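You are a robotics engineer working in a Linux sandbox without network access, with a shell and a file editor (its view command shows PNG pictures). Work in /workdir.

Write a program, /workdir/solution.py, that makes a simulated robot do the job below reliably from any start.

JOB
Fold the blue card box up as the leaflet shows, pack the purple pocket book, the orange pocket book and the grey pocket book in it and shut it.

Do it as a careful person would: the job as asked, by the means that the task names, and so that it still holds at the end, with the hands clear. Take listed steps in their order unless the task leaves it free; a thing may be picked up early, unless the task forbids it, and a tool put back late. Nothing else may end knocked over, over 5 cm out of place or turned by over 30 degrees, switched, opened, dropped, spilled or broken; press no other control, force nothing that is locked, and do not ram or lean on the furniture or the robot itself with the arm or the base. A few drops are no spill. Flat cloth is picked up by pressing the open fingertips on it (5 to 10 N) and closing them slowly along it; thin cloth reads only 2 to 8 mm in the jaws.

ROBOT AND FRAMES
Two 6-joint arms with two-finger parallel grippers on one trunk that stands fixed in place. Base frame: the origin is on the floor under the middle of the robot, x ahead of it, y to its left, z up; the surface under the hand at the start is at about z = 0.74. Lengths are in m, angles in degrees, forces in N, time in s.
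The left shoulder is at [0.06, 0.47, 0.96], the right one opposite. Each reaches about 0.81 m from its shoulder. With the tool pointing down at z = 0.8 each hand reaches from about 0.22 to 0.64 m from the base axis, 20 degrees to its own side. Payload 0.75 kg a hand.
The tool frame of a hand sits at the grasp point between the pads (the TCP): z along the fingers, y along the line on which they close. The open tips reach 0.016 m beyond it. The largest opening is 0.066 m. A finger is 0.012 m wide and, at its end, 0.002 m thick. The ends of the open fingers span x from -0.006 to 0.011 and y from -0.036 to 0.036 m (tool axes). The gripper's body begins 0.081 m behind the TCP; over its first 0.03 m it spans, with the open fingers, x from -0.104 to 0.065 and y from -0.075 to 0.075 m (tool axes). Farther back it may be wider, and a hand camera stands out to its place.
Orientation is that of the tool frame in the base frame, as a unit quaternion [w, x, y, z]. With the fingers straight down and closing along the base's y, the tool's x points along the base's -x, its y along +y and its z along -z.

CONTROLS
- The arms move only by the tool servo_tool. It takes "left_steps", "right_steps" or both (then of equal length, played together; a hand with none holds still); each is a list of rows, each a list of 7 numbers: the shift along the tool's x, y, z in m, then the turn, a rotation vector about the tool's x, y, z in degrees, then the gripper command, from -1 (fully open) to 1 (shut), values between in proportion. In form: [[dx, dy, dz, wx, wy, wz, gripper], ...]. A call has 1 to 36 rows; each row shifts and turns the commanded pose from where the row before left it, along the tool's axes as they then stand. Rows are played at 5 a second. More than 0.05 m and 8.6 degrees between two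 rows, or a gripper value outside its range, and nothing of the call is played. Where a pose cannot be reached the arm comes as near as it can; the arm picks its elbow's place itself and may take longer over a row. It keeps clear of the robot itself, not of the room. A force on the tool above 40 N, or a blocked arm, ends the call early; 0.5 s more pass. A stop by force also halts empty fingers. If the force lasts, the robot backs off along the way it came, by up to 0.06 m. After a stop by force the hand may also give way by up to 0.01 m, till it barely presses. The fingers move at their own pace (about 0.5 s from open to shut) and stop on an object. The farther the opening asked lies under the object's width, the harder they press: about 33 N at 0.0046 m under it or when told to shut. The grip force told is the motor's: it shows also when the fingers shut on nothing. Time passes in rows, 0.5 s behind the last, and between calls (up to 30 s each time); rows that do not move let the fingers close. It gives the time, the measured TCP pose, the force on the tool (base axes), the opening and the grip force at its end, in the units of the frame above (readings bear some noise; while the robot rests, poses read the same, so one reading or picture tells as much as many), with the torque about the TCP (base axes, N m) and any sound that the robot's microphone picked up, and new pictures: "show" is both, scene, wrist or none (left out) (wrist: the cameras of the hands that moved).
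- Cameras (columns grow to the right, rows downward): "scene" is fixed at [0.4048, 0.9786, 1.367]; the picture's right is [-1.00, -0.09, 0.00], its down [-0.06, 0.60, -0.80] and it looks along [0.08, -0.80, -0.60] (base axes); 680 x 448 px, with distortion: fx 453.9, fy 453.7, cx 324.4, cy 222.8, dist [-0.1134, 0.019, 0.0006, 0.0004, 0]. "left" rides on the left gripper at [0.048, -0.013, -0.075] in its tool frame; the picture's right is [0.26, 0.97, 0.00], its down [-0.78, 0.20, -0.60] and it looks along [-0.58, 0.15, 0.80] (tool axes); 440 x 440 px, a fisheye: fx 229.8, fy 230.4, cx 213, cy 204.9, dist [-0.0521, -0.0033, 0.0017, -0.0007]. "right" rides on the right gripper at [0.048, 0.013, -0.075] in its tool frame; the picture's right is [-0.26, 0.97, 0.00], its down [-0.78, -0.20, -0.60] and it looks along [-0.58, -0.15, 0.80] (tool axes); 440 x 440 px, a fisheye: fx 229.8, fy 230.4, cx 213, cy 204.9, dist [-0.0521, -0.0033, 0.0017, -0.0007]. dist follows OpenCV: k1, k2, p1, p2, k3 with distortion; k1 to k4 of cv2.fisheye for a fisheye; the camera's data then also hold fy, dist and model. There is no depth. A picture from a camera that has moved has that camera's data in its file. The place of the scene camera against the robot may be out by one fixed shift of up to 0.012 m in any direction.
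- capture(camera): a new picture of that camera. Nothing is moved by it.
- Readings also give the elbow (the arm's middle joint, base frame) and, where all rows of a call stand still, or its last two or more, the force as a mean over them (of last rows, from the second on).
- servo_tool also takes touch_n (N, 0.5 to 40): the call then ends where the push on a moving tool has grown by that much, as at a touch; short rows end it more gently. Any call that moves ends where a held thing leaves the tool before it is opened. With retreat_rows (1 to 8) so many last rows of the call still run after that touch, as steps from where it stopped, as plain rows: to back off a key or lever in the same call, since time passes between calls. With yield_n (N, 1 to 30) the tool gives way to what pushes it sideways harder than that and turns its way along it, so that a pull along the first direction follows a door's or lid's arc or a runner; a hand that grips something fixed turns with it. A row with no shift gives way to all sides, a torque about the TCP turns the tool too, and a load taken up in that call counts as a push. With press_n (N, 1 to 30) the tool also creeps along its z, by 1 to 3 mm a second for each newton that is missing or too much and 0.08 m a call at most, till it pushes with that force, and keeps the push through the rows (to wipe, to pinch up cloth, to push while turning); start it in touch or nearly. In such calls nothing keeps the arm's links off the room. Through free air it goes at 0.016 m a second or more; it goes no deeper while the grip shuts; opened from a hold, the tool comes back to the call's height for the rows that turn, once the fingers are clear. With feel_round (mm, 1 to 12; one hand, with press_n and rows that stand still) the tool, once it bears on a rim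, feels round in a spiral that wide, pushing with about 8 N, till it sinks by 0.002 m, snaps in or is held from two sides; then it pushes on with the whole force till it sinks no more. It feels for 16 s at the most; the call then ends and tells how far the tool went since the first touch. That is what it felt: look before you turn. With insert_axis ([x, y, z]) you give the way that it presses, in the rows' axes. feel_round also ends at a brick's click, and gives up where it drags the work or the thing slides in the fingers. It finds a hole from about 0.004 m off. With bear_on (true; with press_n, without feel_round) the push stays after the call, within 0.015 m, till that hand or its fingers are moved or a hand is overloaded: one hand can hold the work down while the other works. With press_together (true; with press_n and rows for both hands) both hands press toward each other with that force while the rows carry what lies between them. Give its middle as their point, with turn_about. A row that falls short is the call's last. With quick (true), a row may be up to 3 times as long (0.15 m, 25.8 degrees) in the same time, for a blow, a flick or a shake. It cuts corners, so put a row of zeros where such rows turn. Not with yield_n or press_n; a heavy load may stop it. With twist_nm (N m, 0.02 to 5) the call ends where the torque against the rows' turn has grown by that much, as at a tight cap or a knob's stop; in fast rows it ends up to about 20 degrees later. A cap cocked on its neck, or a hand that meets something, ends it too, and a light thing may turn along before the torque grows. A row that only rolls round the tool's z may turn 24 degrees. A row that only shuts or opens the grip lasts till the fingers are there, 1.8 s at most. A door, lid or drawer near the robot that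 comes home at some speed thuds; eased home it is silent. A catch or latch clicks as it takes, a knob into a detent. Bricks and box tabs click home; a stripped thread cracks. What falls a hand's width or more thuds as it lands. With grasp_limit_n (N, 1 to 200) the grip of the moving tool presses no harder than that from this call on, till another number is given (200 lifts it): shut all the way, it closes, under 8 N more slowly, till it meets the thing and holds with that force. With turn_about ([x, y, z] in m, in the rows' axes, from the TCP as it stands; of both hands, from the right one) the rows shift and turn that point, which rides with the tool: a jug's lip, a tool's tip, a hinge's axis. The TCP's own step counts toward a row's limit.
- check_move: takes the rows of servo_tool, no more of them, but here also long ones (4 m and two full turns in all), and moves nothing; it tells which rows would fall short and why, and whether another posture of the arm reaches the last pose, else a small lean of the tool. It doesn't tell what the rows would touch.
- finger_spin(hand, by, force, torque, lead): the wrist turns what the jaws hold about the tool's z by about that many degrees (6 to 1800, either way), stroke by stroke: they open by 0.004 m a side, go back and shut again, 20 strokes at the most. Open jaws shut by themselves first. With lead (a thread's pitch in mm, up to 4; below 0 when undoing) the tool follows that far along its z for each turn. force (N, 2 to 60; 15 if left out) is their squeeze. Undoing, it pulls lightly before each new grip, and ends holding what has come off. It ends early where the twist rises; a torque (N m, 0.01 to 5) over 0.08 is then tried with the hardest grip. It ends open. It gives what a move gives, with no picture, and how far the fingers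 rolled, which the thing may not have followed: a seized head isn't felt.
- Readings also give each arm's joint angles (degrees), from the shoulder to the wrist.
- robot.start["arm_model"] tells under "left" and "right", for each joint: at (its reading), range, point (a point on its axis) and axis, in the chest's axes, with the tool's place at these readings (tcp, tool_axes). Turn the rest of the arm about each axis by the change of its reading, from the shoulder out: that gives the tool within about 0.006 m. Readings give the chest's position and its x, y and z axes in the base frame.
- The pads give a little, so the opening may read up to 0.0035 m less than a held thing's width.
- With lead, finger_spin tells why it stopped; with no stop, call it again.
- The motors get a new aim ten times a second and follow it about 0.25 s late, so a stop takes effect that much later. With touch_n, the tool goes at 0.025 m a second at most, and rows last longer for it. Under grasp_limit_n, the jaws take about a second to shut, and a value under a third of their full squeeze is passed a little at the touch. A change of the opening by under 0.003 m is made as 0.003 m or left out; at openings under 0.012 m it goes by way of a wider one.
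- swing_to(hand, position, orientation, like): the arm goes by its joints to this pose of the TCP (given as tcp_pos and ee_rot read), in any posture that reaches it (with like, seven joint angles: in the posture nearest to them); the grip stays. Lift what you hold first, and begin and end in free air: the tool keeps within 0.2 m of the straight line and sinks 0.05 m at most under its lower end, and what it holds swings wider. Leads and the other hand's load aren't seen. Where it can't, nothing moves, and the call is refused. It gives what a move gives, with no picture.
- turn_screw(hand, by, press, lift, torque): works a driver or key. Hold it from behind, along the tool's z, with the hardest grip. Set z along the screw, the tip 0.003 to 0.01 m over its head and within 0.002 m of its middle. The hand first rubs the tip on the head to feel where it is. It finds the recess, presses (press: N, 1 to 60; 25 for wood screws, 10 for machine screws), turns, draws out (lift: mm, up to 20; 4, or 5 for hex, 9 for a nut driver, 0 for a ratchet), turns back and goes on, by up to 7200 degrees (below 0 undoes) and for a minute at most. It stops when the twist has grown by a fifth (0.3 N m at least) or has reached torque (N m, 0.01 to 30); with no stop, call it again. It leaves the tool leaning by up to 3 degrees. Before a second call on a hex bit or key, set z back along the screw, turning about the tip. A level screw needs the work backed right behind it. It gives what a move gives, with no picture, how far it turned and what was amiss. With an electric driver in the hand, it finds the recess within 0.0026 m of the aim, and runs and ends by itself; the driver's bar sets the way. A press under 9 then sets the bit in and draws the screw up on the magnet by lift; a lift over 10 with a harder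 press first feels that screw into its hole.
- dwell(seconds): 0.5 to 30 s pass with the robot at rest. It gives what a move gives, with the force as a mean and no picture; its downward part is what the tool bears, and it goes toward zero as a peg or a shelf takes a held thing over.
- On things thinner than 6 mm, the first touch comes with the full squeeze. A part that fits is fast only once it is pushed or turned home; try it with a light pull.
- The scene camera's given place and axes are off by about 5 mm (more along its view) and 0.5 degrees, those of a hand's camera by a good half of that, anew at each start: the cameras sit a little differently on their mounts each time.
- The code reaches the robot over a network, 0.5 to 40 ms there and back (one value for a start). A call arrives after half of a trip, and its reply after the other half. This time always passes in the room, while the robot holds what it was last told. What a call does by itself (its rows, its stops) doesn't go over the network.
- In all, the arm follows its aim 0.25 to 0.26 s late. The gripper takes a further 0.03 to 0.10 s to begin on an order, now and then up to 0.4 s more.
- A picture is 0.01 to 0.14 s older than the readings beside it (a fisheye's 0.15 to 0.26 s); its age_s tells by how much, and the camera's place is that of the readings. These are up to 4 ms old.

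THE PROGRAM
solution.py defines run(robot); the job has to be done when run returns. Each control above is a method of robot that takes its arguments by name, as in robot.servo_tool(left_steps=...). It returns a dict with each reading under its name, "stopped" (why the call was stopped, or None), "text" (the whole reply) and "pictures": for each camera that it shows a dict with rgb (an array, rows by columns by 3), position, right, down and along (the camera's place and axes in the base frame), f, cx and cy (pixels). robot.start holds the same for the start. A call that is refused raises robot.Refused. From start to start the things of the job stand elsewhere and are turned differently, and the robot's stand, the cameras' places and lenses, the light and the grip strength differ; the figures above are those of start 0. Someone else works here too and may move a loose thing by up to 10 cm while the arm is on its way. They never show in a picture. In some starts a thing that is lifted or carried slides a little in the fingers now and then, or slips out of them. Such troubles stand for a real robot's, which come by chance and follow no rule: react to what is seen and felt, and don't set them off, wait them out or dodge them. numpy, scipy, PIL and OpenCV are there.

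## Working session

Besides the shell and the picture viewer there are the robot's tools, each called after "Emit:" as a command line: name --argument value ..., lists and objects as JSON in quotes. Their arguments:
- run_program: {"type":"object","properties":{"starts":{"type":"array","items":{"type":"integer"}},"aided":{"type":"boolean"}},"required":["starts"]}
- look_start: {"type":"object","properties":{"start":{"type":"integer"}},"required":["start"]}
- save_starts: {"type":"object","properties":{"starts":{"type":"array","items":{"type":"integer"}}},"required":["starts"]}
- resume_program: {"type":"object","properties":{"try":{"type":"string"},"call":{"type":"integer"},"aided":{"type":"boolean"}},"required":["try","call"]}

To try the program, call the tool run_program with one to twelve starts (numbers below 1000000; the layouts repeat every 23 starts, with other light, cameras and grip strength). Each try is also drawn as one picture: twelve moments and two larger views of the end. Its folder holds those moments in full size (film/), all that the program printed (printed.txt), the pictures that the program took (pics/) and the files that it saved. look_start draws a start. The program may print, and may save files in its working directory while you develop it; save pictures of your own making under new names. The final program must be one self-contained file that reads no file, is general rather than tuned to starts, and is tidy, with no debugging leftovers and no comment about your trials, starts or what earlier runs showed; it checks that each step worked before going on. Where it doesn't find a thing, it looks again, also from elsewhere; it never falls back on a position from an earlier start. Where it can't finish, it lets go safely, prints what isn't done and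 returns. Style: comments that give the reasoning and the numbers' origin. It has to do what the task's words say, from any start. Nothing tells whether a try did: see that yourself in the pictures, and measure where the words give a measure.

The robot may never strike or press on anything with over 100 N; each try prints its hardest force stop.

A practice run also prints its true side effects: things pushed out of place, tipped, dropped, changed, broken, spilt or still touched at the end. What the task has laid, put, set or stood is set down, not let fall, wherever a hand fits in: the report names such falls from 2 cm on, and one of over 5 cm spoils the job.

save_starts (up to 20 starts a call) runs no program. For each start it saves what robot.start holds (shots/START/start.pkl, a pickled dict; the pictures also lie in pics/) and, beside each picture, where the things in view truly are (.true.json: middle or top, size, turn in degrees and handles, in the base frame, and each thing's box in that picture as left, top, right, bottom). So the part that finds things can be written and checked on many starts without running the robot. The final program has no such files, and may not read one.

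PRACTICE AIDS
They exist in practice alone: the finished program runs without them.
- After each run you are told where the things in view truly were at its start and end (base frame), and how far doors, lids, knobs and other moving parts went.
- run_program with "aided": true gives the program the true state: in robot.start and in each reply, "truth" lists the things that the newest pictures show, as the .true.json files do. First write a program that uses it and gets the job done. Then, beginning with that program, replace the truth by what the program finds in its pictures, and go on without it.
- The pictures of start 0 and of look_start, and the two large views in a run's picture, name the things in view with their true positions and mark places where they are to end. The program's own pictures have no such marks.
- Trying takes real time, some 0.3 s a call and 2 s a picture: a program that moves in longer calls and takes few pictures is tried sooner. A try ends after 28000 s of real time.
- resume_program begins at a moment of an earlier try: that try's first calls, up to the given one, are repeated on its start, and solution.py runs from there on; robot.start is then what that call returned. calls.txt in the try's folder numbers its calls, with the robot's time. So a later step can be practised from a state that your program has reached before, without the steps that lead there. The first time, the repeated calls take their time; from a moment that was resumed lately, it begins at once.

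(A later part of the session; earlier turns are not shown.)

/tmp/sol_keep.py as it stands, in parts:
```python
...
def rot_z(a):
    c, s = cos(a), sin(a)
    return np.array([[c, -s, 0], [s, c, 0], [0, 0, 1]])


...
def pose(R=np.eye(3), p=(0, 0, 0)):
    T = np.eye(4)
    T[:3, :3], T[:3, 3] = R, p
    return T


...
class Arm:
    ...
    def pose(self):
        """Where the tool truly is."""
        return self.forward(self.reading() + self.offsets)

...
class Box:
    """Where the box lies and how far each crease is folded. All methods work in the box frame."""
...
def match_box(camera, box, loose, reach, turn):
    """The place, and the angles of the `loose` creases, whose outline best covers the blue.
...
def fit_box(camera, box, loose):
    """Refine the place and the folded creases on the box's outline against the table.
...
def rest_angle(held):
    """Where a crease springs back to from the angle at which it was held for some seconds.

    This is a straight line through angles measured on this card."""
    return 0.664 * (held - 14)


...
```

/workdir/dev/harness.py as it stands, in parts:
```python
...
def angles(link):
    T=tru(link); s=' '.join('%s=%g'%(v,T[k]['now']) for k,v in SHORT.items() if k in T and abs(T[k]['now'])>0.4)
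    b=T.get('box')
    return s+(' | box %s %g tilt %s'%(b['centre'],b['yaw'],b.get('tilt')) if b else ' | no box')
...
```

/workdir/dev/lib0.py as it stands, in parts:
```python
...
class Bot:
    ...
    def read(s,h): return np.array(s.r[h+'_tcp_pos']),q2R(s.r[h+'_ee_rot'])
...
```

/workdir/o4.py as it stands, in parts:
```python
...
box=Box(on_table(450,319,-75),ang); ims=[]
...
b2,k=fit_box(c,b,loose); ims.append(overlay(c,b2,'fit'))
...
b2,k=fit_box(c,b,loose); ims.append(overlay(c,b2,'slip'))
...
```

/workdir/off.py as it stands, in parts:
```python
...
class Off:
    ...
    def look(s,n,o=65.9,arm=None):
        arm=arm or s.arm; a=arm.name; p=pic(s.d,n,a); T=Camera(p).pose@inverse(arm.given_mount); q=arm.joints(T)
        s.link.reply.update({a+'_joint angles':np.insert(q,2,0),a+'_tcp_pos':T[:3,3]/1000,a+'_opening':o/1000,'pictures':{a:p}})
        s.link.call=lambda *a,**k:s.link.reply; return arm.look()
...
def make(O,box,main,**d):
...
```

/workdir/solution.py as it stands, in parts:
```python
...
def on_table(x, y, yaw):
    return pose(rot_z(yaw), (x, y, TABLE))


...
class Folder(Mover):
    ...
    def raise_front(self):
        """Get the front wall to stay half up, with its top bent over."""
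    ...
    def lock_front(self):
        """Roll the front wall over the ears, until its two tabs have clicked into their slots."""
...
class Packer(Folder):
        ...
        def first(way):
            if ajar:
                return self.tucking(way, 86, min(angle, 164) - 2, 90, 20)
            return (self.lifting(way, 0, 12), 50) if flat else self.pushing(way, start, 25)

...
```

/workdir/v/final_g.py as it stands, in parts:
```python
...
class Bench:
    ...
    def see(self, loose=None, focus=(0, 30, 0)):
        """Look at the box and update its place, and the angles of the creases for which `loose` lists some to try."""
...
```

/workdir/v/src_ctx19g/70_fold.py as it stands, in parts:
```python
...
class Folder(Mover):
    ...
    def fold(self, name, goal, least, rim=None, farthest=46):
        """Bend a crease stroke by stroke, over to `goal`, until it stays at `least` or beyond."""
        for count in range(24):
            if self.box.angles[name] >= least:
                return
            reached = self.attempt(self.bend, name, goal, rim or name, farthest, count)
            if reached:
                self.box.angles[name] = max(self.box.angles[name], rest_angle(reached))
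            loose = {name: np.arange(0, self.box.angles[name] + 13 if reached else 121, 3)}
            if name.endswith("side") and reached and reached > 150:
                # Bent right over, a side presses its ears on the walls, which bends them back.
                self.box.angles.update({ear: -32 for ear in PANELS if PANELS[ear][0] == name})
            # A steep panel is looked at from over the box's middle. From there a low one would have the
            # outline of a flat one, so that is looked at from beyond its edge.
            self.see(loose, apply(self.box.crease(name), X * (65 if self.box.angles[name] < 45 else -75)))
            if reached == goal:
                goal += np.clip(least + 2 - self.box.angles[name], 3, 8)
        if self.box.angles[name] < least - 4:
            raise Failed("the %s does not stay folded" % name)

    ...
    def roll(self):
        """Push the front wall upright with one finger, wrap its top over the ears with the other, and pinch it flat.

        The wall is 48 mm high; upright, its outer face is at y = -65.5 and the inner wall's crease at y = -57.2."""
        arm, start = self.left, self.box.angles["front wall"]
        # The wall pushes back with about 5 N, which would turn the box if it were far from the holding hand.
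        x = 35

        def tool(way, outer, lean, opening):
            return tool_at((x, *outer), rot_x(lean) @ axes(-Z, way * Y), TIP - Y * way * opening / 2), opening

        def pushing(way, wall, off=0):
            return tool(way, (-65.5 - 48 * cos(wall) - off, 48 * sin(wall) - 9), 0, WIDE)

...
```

View /workdir/v/a.png

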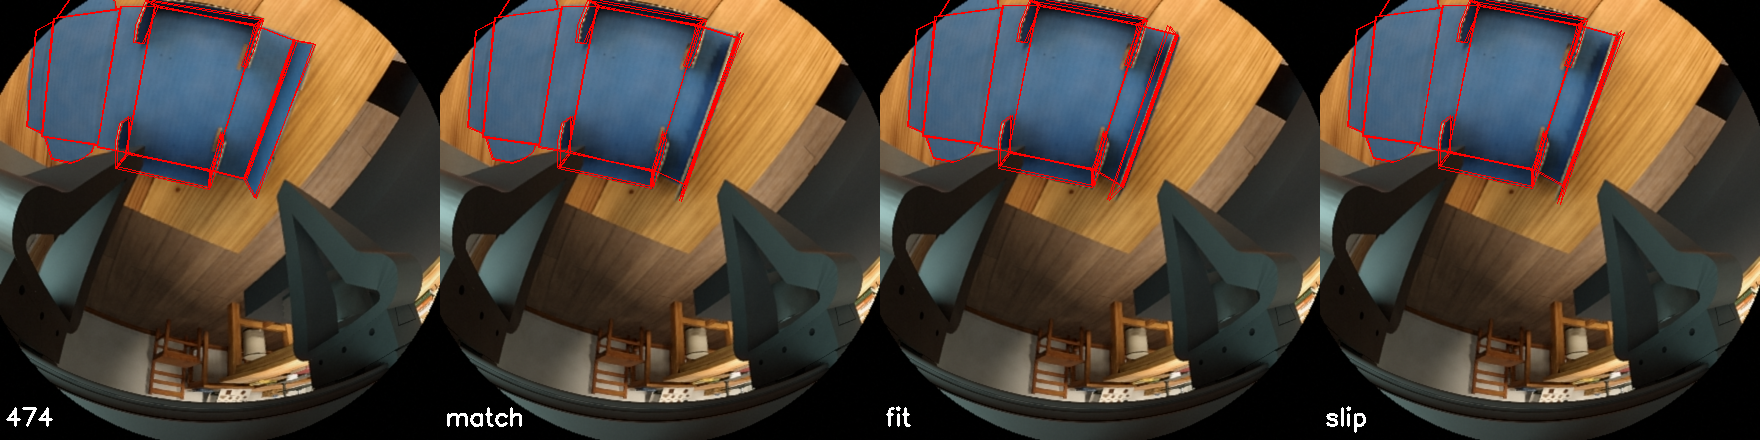

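```bash
cd /workdir; cat >> o4.py <<'E'
rng=np.random.default_rng(0); base=Box(box.place,box.angles)
for i in range(24):
    r=rng.uniform(54,59); b0=Box(base.place@pose(rot_z(rng.normal()*0.4),(*rng.normal(size=2)*1.0,0)),{**base.angles,'front wall':rest_angle(r),'wall top':82+rng.normal()})
    loose={'front wall':np.arange(0,rest_angle(r)+6,3),'wall top':np.arange(0,121,3)}; b,a=match_box(c,b0,loose,30,4); b2,k=fit_box(c,b,loose)
    print('%.0f/%.0f>%.0f/%.0f(%d)'%(b.angles['front wall'],b.angles['wall top'],b2.angles['front wall'],b2.angles['wall top'],k),end='  ')
E
python3 o4.py | tail -n 1; echo; python3 - <<'E'
import glob,re
rows=[]
for f in sorted(glob.glob('runs/*/out.txt')):
    if int(f.split('/')[1].split('_')[0])<85: continue
    L=open(f).read().split('\n'); seq=[]
    for i,l in enumerate(L):
        m=re.search(r'front wall top (\d+) d=(\d+) O=([\d.]+).*open ([\d.]+)',l)
        if m:
            held=re.search(r'FW=([\d.]+)',l)
            s=next((x for x in L[i+1:] if ' see ' in x),None)
            if not s: continue
            fw=re.search(r'FW=([\d.]+)',s); e=re.search(r'fw([+-]\d+)',s); w=re.search(r'wt([+-]\d+)',s); n=s.split()[3]
            seq.append('%s>%s%s%s(%s)'%(held and held[1],fw and fw[1],e[1] if e else '',' wt'+w[1] if w else '',n))
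    if seq: print(f.split('/')[1],' '.join(seq))
E
```

```text
27/81>53/86(112)  27/81>53/82(115)  30/84>38/87(123)  27/87>38/94(123)  27/87>37/94(125)  30/84>38/87(124)  27/81>53/82(115)  27/81>53/82(115)  27/81>37/81(123)  27/81>37/81(126)  27/81>37/81(127)  27/81>53/82(114)  24/81>35/69(126)  27/87>38/95(125)  27/87>39/96(123)  27/87>37/94(124)  27/81>53/93(114)  27/87>39/96(123)  24/84>36/84(124)  27/81>36/81(125)  27/81>37/81(126)  27/81>36/81(126)  27/81>53/82(116)  27/81>37/81(125)  
085_start0 58.8>30.5(200) 77.6>41.6(198) 89.3>51.5(196)
085_start11 61>31.9+2(167) 86.2>47(175)
085_start12 56.8>29+2(197) 76.2>40.9+4 wt-28(187)
085_start19 54.5>27.8+3 wt-2(218) 79.7>43.2(223)
085_start21 55.1>28.5+6 wt-14(135) 79.9>43.1(157) 88.1>51.4(152)
086_start0 47.3>23.8+5 wt-6(193) 71.6>38.5(193) 86.2>47.4(191)
086_start11 58.8>30.5+4 wt-3(174) 86.2>47.1(168)
086_start12 58>29.7+2 wt-2(197) 77.1>41.2(196) 86.1>48.2(198)
086_start19 58>29.6+2(217) 81.6>44.4(205)
086_start21 56.1>28.4+2 wt-9(121) 79.9>43.3(162) 84.4>48.4(152)
086_start8 57.5>29.6+2 wt-2(216) 79.1>41.4(217) 85.5>50.8(218)
090_start24 53.7>27+3 wt+61(154) 91.4>51.6-12 wt+86(177) 91.5>50.5-15 wt+79(164) 91.3>50.8-10 wt+82(219) 91.4>51.2-11 wt+82(214) 91.4>52.3-9 wt+80(213) 89.2>51.7-10 wt+80(216) 91.3>51.8-11 wt+81(217)
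090_start27 54.9>27.7+2(223) 75.8>40.5(214) 90>51(220)
090_start31 56>28.5+2 wt-2(216) 75.6>38.4(218) 86.2>46.6(217)
090_start33 57.5>29.8 wt+2(229) 76.5>39.3 wt+2(221) 86.2>47.6 wt+2(219)
090_start35 58.2>29.2(210) 76.2>41(215) 91>50.9(206)
090_start45 11.1>4.9+3 wt-3(218) 50>25.3+2 wt-2(217) 73.6>39.3(223) 86.1>46.7(219)
091_start24 52.9>26.4+6 wt-16(216) 78.5>42.2+2(227)
091_start27 60.7>31.7(194) 84.7>45.9(189)
091_start33 47.8>21(211) 67.7>36.1-2 wt+4(218) 86.4>46.8 wt+2(208)
091_start51 67.1>35.2+3 wt-2(186) 89.8>47.6(191)
091_start60 53.2>26.5-3 wt+4(194) 78>42.3-2 wt+3(206) 91.3>49.5 wt+2(198)
091_start64 31.8>14.4+3 wt+6(106) 62>32.6+4 wt-2(186) 86.2>47.3(225)
092_start48 55.9>28.4+3(236) 75.8>39 wt+3(232) 89.6>49.7(231)
092_start52 56.7>29+2(165) 76.3>40.9(167) 90.4>48.7(158)
092_start53 51.2>25.9+4 wt-2(230) 74.3>40+2(227) 82.3>50.2(226)
092_start55 59>30.6+2 wt+2(199) 78.3>42.4(199) 87.2>51.6(196)
092_start57 59.6>30.8+6 wt-15(137) 82.4>45.3(179)
092_start59 57.6>29.8(206) 86.1>47(200)
092_start61 60.2>31.4(209) 81>43.5(205) 86.5>48.4(200)
092_start62 56.8>29.5(186) 76.5>40.9(183) 86.2>47.4(194)
092_start63 53.4>27.3+4 wt+2(220) 77.2>41 wt+5(217) 85>49.7 wt+3(214)
092_start65 59.8>31 wt-2(165) 80.4>43.7 wt+2(170) 87.3>51.2(177)
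092_start66 60.4>31.2+2(166) 82.9>44.9(212)
093_start49 60.3>31.4-2(176) 80.9>43.9-2 wt+3(154) 90.9>49.9-2 wt+2(161)
093_start57 59.4>30.7+5 wt-4(166) 79.3>43.1(177)
093_start61 57.7>29-5 wt+7(238) 77.9>41.9(202) 86.1>48.9(196)
093_start67 57.4>29.5-7 wt-4(187) 77.8>38.7(152) 86.1>47.1(148)
093_start68 53>27.1(235) 74.7>39.8 wt+2(218) 86.2>46.5 wt+2(213)
093_start69 58.3>29.9+3 wt+18(160) 90.5>49.2(168)
097_start80 53.5>26.8-4(195) 73.4>39.4(184) 86.1>47.5(182)
097_start83 44.5>16.8+7 wt-9(173) 63.7>28.1 wt+3(201) 87.4>49.2-2(197)
102_start102 53.1>27-2 wt+5(211) 74.2>39.7-2 wt+4(200) 90.8>48.9-3 wt+4(197)
102_start104 59.6>30.7-5 wt-8(243) 86.1>47(214)
102_start113 57.7>29.6+3 wt-2(144) 79.4>42.8(155) 87.5>51(143)
102_start118 59.5>30.6+2(213) 78>41.9+2(222) 82.9>49.4(223)
102_start95 56.3>28.7+2(203) 76>40.8 wt+2(198) 89.8>50.9(202)
103_start107 59.6>29.9+2(222) 80.3>43.7(219) 88.3>50.5(219)
103_start119 52.8>26.4+3(224) 76.1>40.8(214) 90.4>51.3(219)
103_start120 59.6>30.9+4 wt-3(206) 78.2>40.3+3(220) 83.4>49.2+2(212)
103_start95 58.6>30.1+2(208) 78.3>42(200) 86.1>50.7(197)
107_start139 57.2>29.6+3(229) 78.4>42.1(217) 83>50.2(220)
113_start154 59.9>31.3(216) 79.6>43.1(213)
121_start154 90.8>48.9-3(189)
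131_start177 58.9>30.3+3 wt+3(218) 79.5>42.7(224) 88.1>51.6(224)
131_start200 54.7>28.1+2(233) 77.2>41.2(231) 86.1>47.2(237)
```

```bash
cd /workdir; cat ed.py; python3 - <<'E'
f='src/70_fold.py'; s=open(f).read()
old='''            if reached:
                self.box.angles["front wall"] = rest_angle(reached)
            # A steeper wall with its top less bent has much the same outline, so only likely angles are tried.
            likely = np.arange(0, rest_angle(reached or 95) + 6, 3)
            self.see({"front wall": likely, "wall top": np.arange(0, 121, 3)}, (0, -20, 0))
'''
new='''            if reached:
                self.box.angles["front wall"] = rest_angle(reached)
            # A whole stroke from the table reaches 57 degrees, and so may one that slips at its very end.
            likely, top = max(self.box.angles["front wall"], rest_angle(57)), self.box.angles["wall top"]
            # A steeper wall has much the same outline, above all when the inner wall is seen edge-on and its
            # brown cut edge passes for table. So no more is believed than the stroke can have left.
            self.see({"front wall": np.arange(0, likely + 6, 3), "wall top": np.arange(0, 121, 3)}, (0, -20, 0))
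            if self.box.angles["front wall"] > likely + 6:
                self.box.angles.update({"front wall": likely, "wall top": top})
'''
assert s.count(old)==1; s=s.replace(old,new)
old='''        arm, start = self.left, self.box.angles["front wall"]
'''
new='''        # The ears stop the wall at 90 degrees, so a loose one cannot have stayed steeper than this.
        arm, start = self.left, min(self.box.angles["front wall"], rest_angle(90))
'''
assert s.count(old)==1; s=s.replace(old,new)
open(f,'w').write(s)
E
cat mk_all.sh; grep -n "front wall" mock.py | head -n 20; python3 fin.py; diff solution.py v/final_g.py
```

```text
import glob
def sub(p,a,b):
    p=glob.glob('/workdir/src/%s*'%p)[0] if isinstance(p,int) else p
    s=open(p).read(); assert a in s,(p,a); open(p,'w').write(s.replace(a,b))
def cut(p,a,b,new):
    p=glob.glob('/workdir/src/%s*'%p)[0] if isinstance(p,int) else p
    s=open(p).read(); i=s.index(a); j=s.index(b,i+1) if b else len(s); open(p,'w').write(s[:i]+new+s[j:])
(timeout 560 python3 mock.py dev/f2.py 0 2 8 11 12 19 21 24 27 31 33 35 45 48 49 51 > v/m1.txt 2>&1 & timeout 560 python3 mock.py dev/f2.py 52 53 55 57 59 60 61 62 63 64 65 66 67 68 69 80 83 > v/m2.txt 2>&1; wait); cat v/m1.txt v/m2.txt | sed -E 's/(lef|rig|ove) //g' > v/mock.txt
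2344 lines; (120, 0) (130, 0) (140, 0) (150, 0)
1956,1962c1956,1958
<             # A whole stroke from the table reaches 57 degrees, and so may one that slips at its very end.
<             likely, top = max(self.box.angles["front wall"], rest_angle(57)), self.box.angles["wall top"]
<             # A steeper wall has much the same outline, above all when the inner wall is seen edge-on and its
<             # brown cut edge passes for table. So no more is believed than the stroke can have left.
<             self.see({"front wall": np.arange(0, likely + 6, 3), "wall top": np.arange(0, 121, 3)}, (0, -20, 0))
<             if self.box.angles["front wall"] > likely + 6:
<                 self.box.angles.update({"front wall": likely, "wall top": top})
---
>             # A steeper wall with its top less bent has much the same outline, so only likely angles are tried.
>             likely = np.arange(0, rest_angle(reached or 95) + 6, 3)
>             self.see({"front wall": likely, "wall top": np.arange(0, 121, 3)}, (0, -20, 0))
1987,1988c1983
<         # The ears stop the wall at 90 degrees, so a loose one cannot have stayed steeper than this.
<         arm, start = self.left, min(self.box.angles["front wall"], rest_angle(90))
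---
>         arm, start = self.left, self.box.angles["front wall"]
```

```bash
cd /workdir; cp solution.py v/final_h.py; cat > o5.py <<'E'
exec(open('off.py').read())
O=Off('runs/130_start200',on_table(428,298,-71))
ang={'left side':91.5,'right side':91.5,'left front ear':90,'left back ear':86,'right front ear':90,'right back ear':86,'wall top':83}
box=Box(on_table(450,319,-75),ang)
c=O.look(474); loose={'wall top':np.arange(0,99,3)}; b,a=match_box(c,box,loose,60,12); box,k=fit_box(c,b,loose)
books={'purple':on_table(341,31,13),'orange':on_table(351,-93,151),'grey':on_table(333,-239,-87)}
make(O,box,'''    b=J.bend; first=[1]
    def bend(*a):
        if first: first.pop(); return 56
        return b(*a)
    J.bend=bend; J.lock_front()
''',books=books)
E
python3 o5.py
```

```text
8 16 1.1025565103576898 [ 0.01  0.12 -0.22 -4.13 -0.68 -2.63] [434.71 308.86] -70.56269889264505
8 1 0.9689786422514093 [ 0.04  0.18  0.51 -4.79 -1.9   2.99] [449.93 283.85] -72.66795136047578
```

Emit:
resume_program --try "130_start200" --call 451 --aided true

```text
start 200: the program ran to its end; ended at 759 s after 1 calls; force stops 0; side effects: none; picture: runs/133_start200/film.png
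truly, at the start (base frame, m): blue card box middle [0.428, 0.298, 0.741], turned -71.0 degrees; purple pocket book middle [0.341, 0.031, 0.748], turned 13.0 degrees; blue card box inside top [0.43, 0.299, 0.743], turned -71.0 degrees; orange pocket book middle [0.505, 0.063, 0.748], turned -110.0 degrees; grey pocket book middle [0.333, -0.239, 0.748], turned -87.0 degrees; letter i block middle [0.279, -0.06, 0.752], turned -82.0 degrees; blue card box right front ear middle [0.384, 0.146, 0.741], turned to -0.0 degrees (shut 90.0, open 0.0); blue card box front wall middle [0.344, 0.27, 0.741], turned to -0.0 degrees (shut 90.0, open 0.0); blue card box back wall middle [0.512, 0.326, 0.741], turned to -0.0 degrees (shut 90.0, open 0.0); blue card box left side middle [0.386, 0.422, 0.741], turned to 0.0 degrees (shut 90.0, open 0.0); blue card box wall top middle [0.318, 0.262, 0.741], turned to -0.0 degrees (shut 90.0, open 0.0); blue card box left front ear middle [0.301, 0.393, 0.741], turned to -0.0 degrees (shut 90.0, open 0.0); blue card box left back ear middle [0.47, 0.45, 0.741], turned to 0.0 degrees (shut 90.0, open 0.0); blue card box inner wall middle [0.293, 0.253, 0.741], turned to -0.0 degrees (shut 90.0, open 0.0); letter r block middle [0.517, -0.214, 0.752], turned -90.0 degrees; blue card box right side middle [0.47, 0.174, 0.741], turned to 0.0 degrees (shut 90.0, open 0.0)
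truly, at the end (base frame, m): blue card box middle [0.462, 0.321, 0.742], turned -76.0 degrees; purple pocket book middle [0.341, 0.031, 0.748], turned 13.0 degrees; blue card box inside top [0.464, 0.322, 0.743], turned -76.0 degrees; orange pocket book middle [0.351, -0.093, 0.748], turned 150.0 degrees; grey pocket book middle [0.333, -0.239, 0.748], turned -87.0 degrees; blue card box inner wall middle [0.37, 0.299, 0.793], turned to 1.5 degrees (shut 90.0, open 0.0); blue card box wall top middle [0.36, 0.297, 0.768], turned to 81.3 degrees (shut 90.0, open 0.0); blue card box left front ear middle [0.384, 0.382, 0.765], turned to 87.0 degrees (shut 90.0, open 0.0); blue card box front wall middle [0.38, 0.301, 0.753], turned to 29.1 degrees (shut 90.0, open 0.0); blue card box right front ear middle [0.42, 0.231, 0.766], turned to 87.9 degrees (shut 90.0, open 0.0); blue card box left side middle [0.437, 0.425, 0.766], turned to 90.4 degrees (shut 90.0, open 0.0); blue card box right side middle [0.487, 0.218, 0.766], turned to 89.7 degrees (shut 90.0, open 0.0); blue card box left back ear middle [0.504, 0.413, 0.765], turned to 86.6 degrees (shut 90.0, open 0.0); blue card box right back ear middle [0.541, 0.258, 0.766], turned to 88.1 degrees (shut 90.0, open 0.0); blue card box back wall middle [0.548, 0.342, 0.742], turned to -0.0 degrees (shut 90.0, open 0.0); blue card box lid middle [0.629, 0.361, 0.742], turned to 0.0 degrees (shut 90.0, open 0.0)
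truly, parts that move: blue card box right front ear turns from 90 (shut) to 0 (open) degrees: -0 at the start, -40.8 to 151.4 on the way, 87.9 at the end; blue card box front wall turns from 90 (shut) to 0 (open) degrees: -0 at the start, -0.1 to 57.3 on the way, 29.1 at the end; blue card box back wall turns from 90 (shut) to 0 (open) degrees: -0 at the start, -0.8 to 1.7 on the way, -0 at the end; blue card box left side turns from 90 (shut) to 0 (open) degrees: 0 at the start, -0.1 to 156.5 on the way, 90.4 at the end; blue card box wall top turns from 90 (shut) to 0 (open) degrees: -0 at the start, -0 to 139.4 on the way, 81.3 at the end; blue card box left front ear turns from 90 (shut) to 0 (open) degrees: -0 at the start, -64.6 to 149.2 on the way, 87 at the end; blue card box left back ear turns from 90 (shut) to 0 (open) degrees: 0 at the start, -64.5 to 149.1 on the way, 86.6 at the end; blue card box inner wall turns from 90 (shut) to 0 (open) degrees: -0 at the start, -1.1 to 14.8 on the way, 1.5 at the end
EXC
```

```bash
cd /workdir; cp v/final_g.py solution.py; d=$(ls -d runs/132*); grep -E "see|front wall|SOUND|checkpoint|Trace|Error" $d/out.txt | cut -c1-220
```

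```text
ls: cannot access 'runs/132*': No such file or directory
grep: /out.txt: No such file or directory
```

```bash
cd /workdir; cat runs/133_start200/out.txt | cut -c1-220
```

```text
#1 Traceback (most recent call last):
  File "solution.py", line 2421, in run
    try: main(robot)
         ~~~~^^^^^^^
  File "solution.py", line 2480, in main
    J.bend=bend; J.lock_front()
                 ~~~~~~~~~~~~^^
  File "solution.py", line 2126, in lock_front
    self.raise_front()
    ~~~~~~~~~~~~~~~~^^
  File "solution.py", line 1982, in raise_front
    self.see({"front wall": np.arange(0, likely + 6, 3), "wall top": np.arange(0, 121, 3)}, (0, -20, 0))
    ~~~~~~~~^^^^^^^^^^^^^^^^^^^^^^^^^^^^^^^^^^^^^^^^^^^^^^^^^^^^^^^^^^^^^^^^^^^^^^^^^^^^^^^^^^^^^^^^^^^^
  File "solution.py", line 1294, in see
    camera = self.view_from(arm, T, self.headroom())
  File "solution.py", line 1216, in view_from
    arm.follow([(T, WIDE)])
    ~~~~~~~~~~^^^^^^^^^^^^^
  File "solution.py", line 382, in follow
    reply = self.link.call("servo_tool", **{self.name + "_steps": rows}, **options)
  File "solution.py", line 2398, in _logged
    LOG.append(dict(bench=BENCH[0].state() if BENCH else None,n=Link.n,control=control,kw=kw,r=r,arms={k:dict(off=a.offsets,mount=a.mount,cmd=a.command,all=pickle.loads(pickle.dumps({k:v for k,v in a.__dict__.items() if 
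                          ~~~~~~~~~~~~~~^^
  File "solution.py", line 2465, in _state
    return pickle.loads(pickle.dumps(dict(d={k:v for k,v in self.__dict__.items() if k not in ('link','left','right','box','table')},box=self.box and dict(self.box.__dict__))))
                        ~~~~~~~~~~~~^^^^^^^^^^^^^^^^^^^^^^^^^^^^^^^^^^^^^^^^^^^^^^^^^^^^^^^^^^^^^^^^^^^^^^^^^^^^^^^^^^^^^^^^^^^^^^^^^^^^^^^^^^^^^^^^^^^^^^^^^^^^^^^^^^^^^^^^^^^
AttributeError: Can't get local object 'main.<locals>.bend'
```

```bash
cd /workdir; sed -i 's/b=J.bend;/b=Packer.bend;/; s/J.bend=bend;/Packer.bend=bend;/' o5.py; python3 o5.py
```

```text
8 16 1.1025565103576898 [ 0.01  0.12 -0.22 -4.13 -0.68 -2.63] [434.71 308.86] -70.56269889264505
8 1 0.9689786422514093 [ 0.04  0.18  0.51 -4.79 -1.9   2.99] [449.93 283.85] -72.66795136047578
```

Emit:
resume_program --try "130_start200" --call 451 --aided true

```text
start 200: the program ran to its end; ended at 955 s after 126 calls; force stops 0; side effects: none; picture: runs/134_start200/film.png
truly, at the start (base frame, m): blue card box middle [0.428, 0.298, 0.741], turned -71.0 degrees; purple pocket book middle [0.341, 0.031, 0.748], turned 13.0 degrees; blue card box inside top [0.43, 0.299, 0.743], turned -71.0 degrees; orange pocket book middle [0.505, 0.063, 0.748], turned -110.0 degrees; grey pocket book middle [0.333, -0.239, 0.748], turned -87.0 degrees; letter i block middle [0.279, -0.06, 0.752], turned -82.0 degrees; blue card box right front ear middle [0.384, 0.146, 0.741], turned to -0.0 degrees (shut 90.0, open 0.0); blue card box front wall middle [0.344, 0.27, 0.741], turned to -0.0 degrees (shut 90.0, open 0.0); blue card box back wall middle [0.512, 0.326, 0.741], turned to -0.0 degrees (shut 90.0, open 0.0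); blue card box left side middle [0.386, 0.422, 0.741], turned to 0.0 degrees (shut 90.0, open 0.0); blue card box wall top middle [0.318, 0.262, 0.741], turned to -0.0 degrees (shut 90.0, open 0.0); blue card box left front ear middle [0.301, 0.393, 0.741], turned to -0.0 degrees (shut 90.0, open 0.0); blue card box left back ear middle [0.47, 0.45, 0.741], turned to 0.0 degrees (shut 90.0, open 0.0); blue card box inner wall middle [0.293, 0.253, 0.741], turned to -0.0 degrees (shut 90.0, open 0.0); letter r block middle [0.517, -0.214, 0.752], turned -90.0 degrees; blue card box right side middle [0.47, 0.174, 0.741], turned to 0.0 degrees (shut 90.0, open 0.0)
truly, at the end (base frame, m): blue card box middle [0.437, 0.176, 0.742], turned -99.0 degrees; purple pocket book middle [0.339, 0.031, 0.748], turned 16.0 degrees; blue card box inside top [0.439, 0.176, 0.743], turned -99.0 degrees; orange pocket book middle [0.351, -0.093, 0.748], turned 150.0 degrees; grey pocket book middle [0.333, -0.239, 0.748], turned -87.0 degrees; blue card box wall top middle [0.377, 0.186, 0.789], turned to 91.8 degrees (shut 90.0, open 0.0); blue card box inner wall middle [0.381, 0.185, 0.766], turned to 87.4 degrees (shut 90.0, open 0.0); blue card box front wall middle [0.374, 0.186, 0.766], turned to 89.4 degrees (shut 90.0, open 0.0); blue card box right back ear middle [0.486, 0.089, 0.765], turned to 88.0 degrees (shut 90.0, open 0.0); blue card box left back ear middle [0.511, 0.245, 0.765], turned to 86.4 degrees (shut 90.0, open 0.0); blue card box right side middle [0.421, 0.071, 0.766], turned to 90.7 degrees (shut 90.0, open 0.0); blue card box left side middle [0.454, 0.281, 0.766], turned to 91.5 degrees (shut 90.0, open 0.0); blue card box back wall middle [0.524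, 0.163, 0.742], turned to -0.2 degrees (shut 90.0, open 0.0); blue card box lid middle [0.606, 0.15, 0.742], turned to 0.2 degrees (shut 90.0, open 0.0); blue card box right lid wing middle [0.59, 0.031, 0.742], turned to 0.8 degrees (shut 90.0, open 0.0); blue card box left lid wing middle [0.628, 0.268, 0.742], turned to 0.1 degrees (shut 90.0, open 0.0)
truly, parts that move: blue card box right front ear turns from 90 (shut) to 0 (open) degrees: -0 at the start, -0 to 92.3 on the way, 89.6 at the end; blue card box front wall turns from 90 (shut) to 0 (open) degrees: -0 at the start, -0 to 90.5 on the way, 89.4 at the end; blue card box back wall turns from 90 (shut) to 0 (open) degrees: -0 at the start, -0.4 to -0 on the way, -0.2 at the end; blue card box left side turns from 90 (shut) to 0 (open) degrees: 0 at the start, 0 to 92 on the way, 91.5 at the end; blue card box wall top turns from 90 (shut) to 0 (open) degrees: -0 at the start, -0 to 99.2 on the way, 91.8 at the end; blue card box left front ear turns from 90 (shut) to 0 (open) degrees: -0 at the start, -0 to 90.1 on the way, 89.6 at the end; blue card box left back ear turns from 90 (shut) to 0 (open) degrees: 0 at the start, 0 to 86.6 on the way, 86.4 at the end; blue card box inner wall turns from 90 (shut) to 0 (open) degrees: -0 at the start, -0 to 108.8 on the way, 87.4 at the end
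```

```bash
cd /workdir; cp v/final_g.py solution.py; d=$(ls -d runs/13* | tail -n 1); echo $d; grep -E "see|front wall|SOUND|checkpoint|Trace|Error" $d/out.txt | cut -c1-220
```

```text
runs/134_start200
#2 see 0.98 174 err [ 4.7 -0. ] -1.2 rs+2 lfe+3 rfe+2 rbe-2 fw-6 wt+11 LS=90.4 RS=89.7 LFE=87 RFE=87.9 LBE=86.6 RBE=88.1 FW=29.1 WT=81.3 IW=1.5 | box [0.462, 0.321, 0.742] -76 tilt 0
#13 front wall top 45 d=5 O=44.2 tips [-4.   0.   2.9] [23.1 -0.4 29.5] open 37.9 4.1 F [11. -5. 19.] LS=90.1 RS=89.7 LFE=88.8 RFE=88.7 LBE=86.6 RBE=88.1 FW=76.1 WT=81.3 IW=1.5 | box [0.466, 0.321, 0.741] -77 tilt 0
#21 see 0.98 182 err [4.2 0.5] -1.4 rs+2 lfe+3 rfe+2 rbe-2 LS=90.1 RS=89.6 LFE=86.9 RFE=88.2 LBE=86.6 RBE=88.1 FW=39 WT=81.3 IW=1.4 | box [0.467, 0.321, 0.742] -77 tilt 0
#32 front wall top 45 d=5 O=36.0 tips [-5.8  1.1  2.5] [16.5  1.  24.4] open 31.2 0.1 F [13. -4. 21.] LS=89.8 RS=89.6 LFE=90 RFE=90 LBE=86.5 RBE=88 FW=90.5 WT=81.2 IW=1.4 | box [0.472, 0.32, 0.741] -77 tilt 0
#40 see 0.99 183 err [4.1 0.7] -1.4 ls+2 rs+2 lfe+3 rfe+2 rbe-2 LS=89.8 RS=89.6 LFE=87 RFE=88.3 LBE=86.5 RBE=88 FW=49.3 WT=77 IW=0.5 | box [0.473, 0.32, 0.742] -77 tilt 0
#40 checkpoint front
#52 see 0.99 191 err [ 1.7 -3.6] -1.4 rs+2 rfe+2 rbe-2 LS=91.9 RS=89.4 LFE=88.8 RFE=88.2 LBE=86.5 RBE=88 FW=49.3 WT=77 IW=0.5 | box [0.502, 0.187, 0.742] -40 tilt 0
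#67 see 0.99 181 err [ 3.7 -0. ] -1.3 rs+2 rfe+2 rbe-2 LS=91.9 RS=89.3 LFE=88.5 RFE=88.1 LBE=86.5 RBE=88 FW=49.3 WT=77 IW=0.5 | box [0.438, 0.181, 0.742] -98 tilt 0
#104 SOUND heard: click, click
#113 see 0.99 195 err [ 3.8 -0.1] -1.3 rbe-2 fw-2 wt-10 iw+8 LS=91.5 RS=90.7 LFE=89.6 RFE=89.6 LBE=86.4 RBE=88 FW=89.5 WT=81.6 IW=97.5 | box [0.439, 0.175, 0.741] -99 tilt 0
#113 checkpoint rolled
#126 see 0.99 176 err [4.1 0.5] -1.4 rbe-2 fw-3 wt-2 iw+3 LS=91.5 RS=90.7 LFE=89.6 RFE=89.6 LBE=86.4 RBE=88 FW=89.4 WT=91.8 IW=87.4 | box [0.437, 0.176, 0.742] -99 tilt 0
```

```bash
cd /workdir; head -n 5 o5.py > o6.py; cat >> o6.py <<'E'
c=O.look(499); rng=np.random.default_rng(0); out=[]
for i in range(24):
    P=object.__new__(Packer); P.left,P.right,P.link=O.arm,O.right,O.link
    P.box=Box(box.place@pose(rot_z(rng.normal()*0.4),(*rng.normal(size=2),0)),{**box.angles,'wall top':82+rng.normal()})
    seen=[]; P.view_from=lambda *a:c; P.fold=lambda *a:None; P.check_box=lambda b,a,n:seen.append(b.angles['front wall']); calls=[]
    def bend(*a):
        if calls: raise KeyError
        calls.append(1); return rng.uniform(54,59)
    P.bend=bend
    try: P.raise_front(); r='ROLL'
    except KeyError: r='again'
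    out.append('%.0f>%.0f %s'%(seen[-1],P.box.angles['front wall'],r))
print(', '.join(out))
E
python3 o6.py | tail -n 3; cp v/final_h.py solution.py; cp -r src v/src_ctx20h; python3 -c "import ast;ast.parse(open('solution.py').read())"; grep -n -E "say\(|\.rep\(|\.mark\(|check_box|check_book|truth|open\(" solution.py
```

```text
8 16 1.1025565103576898 [ 0.01  0.12 -0.22 -4.13 -0.68 -2.63] [434.71 308.86] -70.56269889264505
8 1 0.9689786422514093 [ 0.04  0.18  0.51 -4.79 -1.9   2.99] [449.93 283.85] -72.66795136047578
53>29 again, 53>30 again, 38>29 again, 36>29 again, 53>29 again, 37>29 again, 39>29 again, 38>29 again, 53>29 again, 39>29 again, 39>29 again, 53>29 again, 39>29 again, 53>29 again, 53>29 again, 36>29 again, 39>29 again, 37>29 again, 38>30 again, 36>29 again, 37>29 again, 54>29 again, 36>29 again, 54>29 again
```

Emit:
run_program --starts '[209,210,211,212,213,214,215,216,217,218,219,220]'

```text
start 209: the program ran to its end; ended at 1592 s after 909 calls; force stops 0; side effects: none; picture: runs/135_start209/film.png
truly, at the start (base frame, m): blue card box middle [0.442, 0.254, 0.741], turned -82.0 degrees; purple pocket book middle [0.52, 0.003, 0.748], turned 72.0 degrees; blue card box inside top [0.443, 0.254, 0.743], turned -82.0 degrees; orange pocket book middle [0.408, -0.166, 0.748], turned 148.0 degrees; grey pocket book middle [0.356, 0.0, 0.748], turned -76.0 degrees; letter i block middle [0.285, -0.087, 0.752], turned -82.0 degrees; blue card box front wall middle [0.354, 0.242, 0.741], turned to -0.0 degrees (shut 90.0, open 0.0); blue card box wall top middle [0.327, 0.238, 0.741], turned to -0.0 degrees (shut 90.0, open 0.0); blue card box right front ear middle [0.371, 0.112, 0.741], turned to -0.0 degrees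 (shut 90.0, open 0.0); blue card box inner wall middle [0.301, 0.234, 0.741], turned to -0.0 degrees (shut 90.0, open 0.0); blue card box left front ear middle [0.335, 0.371, 0.741], turned to -0.0 degrees (shut 90.0, open 0.0); blue card box left side middle [0.424, 0.384, 0.741], turned to 0.0 degrees (shut 90.0, open 0.0); blue card box right side middle [0.46, 0.125, 0.741], turned to 0.0 degrees (shut 90.0, open 0.0); letter r block middle [0.523, -0.24, 0.752], turned -90.0 degrees; blue card box back wall middle [0.529, 0.266, 0.741], turned to -0.0 degrees (shut 90.0, open 0.0); blue card box left back ear middle [0.511, 0.396, 0.741], turned to 0.0 degrees (shut 90.0, open 0.0)
truly, at the end (base frame, m): blue card box inside top [0.337, 0.22, 0.743], turned -79.0 degrees; blue card box left lid wing middle [0.32, 0.32, 0.771], turned to 92.0 degrees (shut 90.0, open 0.0); blue card box left side middle [0.315, 0.324, 0.766], turned to 90.4 degrees (shut 90.0, open 0.0); blue card box lid middle [0.342, 0.221, 0.789], turned to 93.1 degrees (shut 90.0, open 0.0); blue card box wall top middle [0.276, 0.208, 0.789], turned to 94.2 degrees (shut 90.0, open 0.0); blue card box lid flap middle [0.284, 0.21, 0.769], turned to 86.3 degrees (shut 90.0, open 0.0); blue card box inner wall middle [0.279, 0.209, 0.765], turned to 85.1 degrees (shut 90.0, open 0.0); blue card box front wall middle [0.272, 0.207, 0.766], turned to 89.4 degrees (shut 90.0, open 0.0); blue card box back wall middle [0.399, 0.233, 0.766], turned to 87.4 degrees (shut 90.0, open 0.0); iron type frame middle [0.582, -0.39, 0.75], turned -91.0 degrees; letter r block middle [0.523, -0.24, 0.752], turned -90.0 degrees; blue card box right lid wing middle [0.36, 0.121, 0.771], turned to 89.9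 degrees (shut 90.0, open 0.0)
truly, parts that move: blue card box front wall turns from 90 (shut) to 0 (open) degrees: -0 at the start, -0.1 to 90.5 on the way, 89.4 at the end; blue card box wall top turns from 90 (shut) to 0 (open) degrees: -0 at the start, -0 to 141.1 on the way, 94.2 at the end; blue card box right front ear turns from 90 (shut) to 0 (open) degrees: -0 at the start, -71.4 to 151.9 on the way, 89.6 at the end; blue card box inner wall turns from 90 (shut) to 0 (open) degrees: -0 at the start, -1.2 to 110.2 on the way, 85.1 at the end; blue card box left front ear turns from 90 (shut) to 0 (open) degrees: -0 at the start, -64.3 to 149.7 on the way, 89.6 at the end; blue card box left side turns from 90 (shut) to 0 (open) degrees: 0 at the start, 0 to 156.5 on the way, 90.4 at the end; blue card box right side turns from 90 (shut) to 0 (open) degrees: 0 at the start, 0 to 158.7 on the way, 90.3 at the end; blue card box back wall turns from 90 (shut) to 0 (open) degrees: -0 at the start, -0.7 to 90.5 on the way, 87.4 at the end

start 210: the program ran to its end; ended at 1687 s after 958 calls; force stops 0; side effects: none; picture: runs/135_start210/film.png
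truly, at the start (base frame, m): blue card box middle [0.443, 0.251, 0.741], turned -75.0 degrees; purple pocket book middle [0.375, 0.045, 0.748], turned 65.0 degrees; blue card box inside top [0.445, 0.251, 0.743], turned -75.0 degrees; orange pocket book middle [0.491, 0.015, 0.748], turned 159.0 degrees; grey pocket book middle [0.587, -0.202, 0.748], turned 128.0 degrees; letter i block middle [0.343, -0.133, 0.752], turned -86.0 degrees; blue card box left side middle [0.409, 0.377, 0.741], turned to 0.0 degrees (shut 90.0, open 0.0); blue card box left front ear middle [0.322, 0.353, 0.741], turned to -0.0 degrees (shut 90.0, open 0.0); blue card box right front ear middle [0.391, 0.101, 0.741], turned to -0.0 degrees (shut 90.0, open 0.0); blue card box front wall middle [0.358, 0.227, 0.741], turned to -0.0 degrees (shut 90.0, open 0.0); blue card box left back ear middle [0.493, 0.4, 0.741], turned to 0.0 degrees (shut 90.0, open 0.0); blue card box wall top middle [0.332, 0.22, 0.741], turned to -0.0 degrees (shut 90.0, open 0.0); blue card box back wall middle [0.528, 0.274, 0.741], turned to -0.0 degrees (shut 90.0, open 0.0); blue card box inner wall middle [0.306, 0.213, 0.741], turned to -0.0 degrees (shut 90.0, open 0.0); blue card box right side middle [0.478, 0.125, 0.741], turned to 0.0 degrees (shut 90.0, open 0.0); blue card box left lid wing middle [0.579, 0.412, 0.741], turned to 0.0 degrees (shut 90.0, open 0.0)
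truly, at the end (base frame, m): blue card box inside top [0.416, 0.177, 0.743], turned -64.0 degrees; blue card box left lid wing middle [0.375, 0.269, 0.77], turned to 91.8 degrees (shut 90.0, open 0.0); blue card box left side middle [0.369, 0.271, 0.766], turned to 91.2 degrees (shut 90.0, open 0.0); blue card box lid middle [0.421, 0.179, 0.787], turned to 94.5 degrees (shut 90.0, open 0.0); blue card box wall top middle [0.36, 0.149, 0.789], turned to 94.9 degrees (shut 90.0, open 0.0); blue card box back wall middle [0.473, 0.204, 0.766], turned to 87.5 degrees (shut 90.0, open 0.0); blue card box lid flap middle [0.367, 0.153, 0.766], turned to 84.4 degrees (shut 90.0, open 0.0); blue card box inner wall middle [0.363, 0.151, 0.765], turned to 85.0 degrees (shut 90.0, open 0.0); blue card box front wall middle [0.357, 0.148, 0.766], turned to 89.5 degrees (shut 90.0, open 0.0); letter r block middle [0.568, -0.304, 0.752], turned -94.0 degrees; iron type frame middle [0.614, -0.459, 0.75], turned -95.0 degrees; letter i block middle [0.343, -0.133, 0.752], turned -86.0 degrees
truly, parts that move: blue card box left side turns from 90 (shut) to 0 (open) degrees: 0 at the start, 0 to 156.1 on the way, 91.2 at the end; blue card box left front ear turns from 90 (shut) to 0 (open) degrees: -0 at the start, -63.4 to 149.4 on the way, 89.6 at the end; blue card box right front ear turns from 90 (shut) to 0 (open) degrees: -0 at the start, -70.1 to 151.5 on the way, 89.6 at the end; blue card box front wall turns from 90 (shut) to 0 (open) degrees: -0 at the start, -0.1 to 90.1 on the way, 89.5 at the end; blue card box left back ear turns from 90 (shut) to 0 (open) degrees: 0 at the start, -63.3 to 150.7 on the way, 89.5 at the end; blue card box wall top turns from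 90 (shut) to 0 (open) degrees: -0 at the start, -0 to 137.9 on the way, 94.9 at the end; blue card box back wall turns from 90 (shut) to 0 (open) degrees: -0 at the start, -0.6 to 90.5 on the way, 87.5 at the end; blue card box inner wall turns from 90 (shut) to 0 (open) degrees: -0 at the start, -1 to 109.5 on the way, 85 at the end

start 211: the program ran to its end; ended at 1847 s after 1052 calls; force stops 0; side effects: none; picture: runs/135_start211/film.png
truly, at the start (base frame, m): blue card box middle [0.367, 0.157, 0.741], turned -74.0 degrees; purple pocket book middle [0.413, -0.101, 0.748], turned 72.0 degrees; blue card box inside top [0.369, 0.157, 0.743], turned -74.0 degrees; orange pocket book middle [0.335, -0.221, 0.748], turned 152.0 degrees; grey pocket book middle [0.337, -0.456, 0.748], turned 105.0 degrees; blue card box back wall middle [0.452, 0.182, 0.741], turned to -0.0 degrees (shut 90.0, open 0.0); blue card box right side middle [0.404, 0.031, 0.741], turned to 0.0 degrees (shut 90.0, open 0.0); blue card box front wall middle [0.283, 0.132, 0.741], turned to -0.0 degrees (shut 90.0, open 0.0); blue card box right back ear middle [0.488, 0.056, 0.741], turned to 0.0 degrees (shut 90.0, open 0.0); blue card box wall top middle [0.256, 0.124, 0.741], turned to -0.0 degrees (shut 90.0, open 0.0); letter i block middle [0.245, -0.217, 0.752], turned -88.0 degrees; blue card box right front ear middle [0.318, 0.006, 0.741], turned to -0.0 degrees (shut 90.0, open 0.0); blue card box lid middle [0.532, 0.205, 0.741], turned to -0.0 degrees (shut 90.0, open 0.0); blue card box inner wall middle [0.231, 0.117, 0.741], turned to -0.0 degrees (shut 90.0, open 0.0); blue card box left side middle [0.33, 0.282, 0.741], turned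 to 0.0 degrees (shut 90.0, open 0.0); blue card box right lid wing middle [0.568, 0.091, 0.741], turned to 0.0 degrees (shut 90.0, open 0.0)
truly, at the end (base frame, m): blue card box inside top [0.336, 0.217, 0.743], turned -77.0 degrees; blue card box left lid wing middle [0.316, 0.318, 0.768], turned to 88.4 degrees (shut 90.0, open 0.0); blue card box left side middle [0.31, 0.32, 0.766], turned to 90.9 degrees (shut 90.0, open 0.0); letter r block middle [0.466, -0.393, 0.752], turned -95.0 degrees; blue card box lid middle [0.341, 0.219, 0.786], turned to 95.5 degrees (shut 90.0, open 0.0); blue card box wall top middle [0.275, 0.203, 0.789], turned to 94.5 degrees (shut 90.0, open 0.0); iron type frame middle [0.509, -0.549, 0.75], turned -97.0 degrees; blue card box back wall middle [0.398, 0.232, 0.766], turned to 87.6 degrees (shut 90.0, open 0.0); letter i block middle [0.245, -0.217, 0.752], turned -88.0 degrees; blue card box inner wall middle [0.279, 0.204, 0.765], turned to 84.6 degrees (shut 90.0, open 0.0); blue card box lid flap middle [0.283, 0.205, 0.763], turned to 84.1 degrees (shut 90.0, open 0.0); blue card box front wall middle [0.272, 0.202, 0.766], turned to 89.4 degrees (shut 90.0, open 0.0); star block middle [0.536, -0.401, 0.752], turned -94.0 degrees; letter i block middle [0.605, -0.409, 0.752], turned -95.0 degrees
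truly, parts that move: blue card box back wall turns from 90 (shut) to 0 (open) degrees: -0 at the start, -0.6 to 90.5 on the way, 87.6 at the end; blue card box right side turns from 90 (shut) to 0 (open) degrees: 0 at the start, 0 to 155.6 on the way, 90.6 at the end; blue card box front wall turns from 90 (shut) to 0 (open) degrees: -0 at the start, -0.1 to 90.5 on the way, 89.4 at the end; blue card box right back ear turns from 90 (shut) to 0 (open) degrees: 0 at the start, -60.4 to 151.5 on the way, 89.5 at the end; blue card box wall top turns from 90 (shut) to 0 (open) degrees: -0 at the start, -0 to 139.1 on the way, 94.5 at the end; blue card box right front ear turns from 90 (shut) to 0 (open) degrees: -0 at the start, -60.4 to 152 on the way, 89.6 at the end; blue card box lid turns from 90 (shut) to 0 (open) degrees: -0 at the start, -0.1 to 95.5 on the way, 95.5 at the end; blue card box inner wall turns from 90 (shut) to 0 (open) degrees: -0 at the start, -1.4 to 110 on the way, 84.6 at the end

start 212: the program ran to its end; ended at 1923 s after 1157 calls; force stops 0; side effects: none; picture: runs/135_start212/film.png
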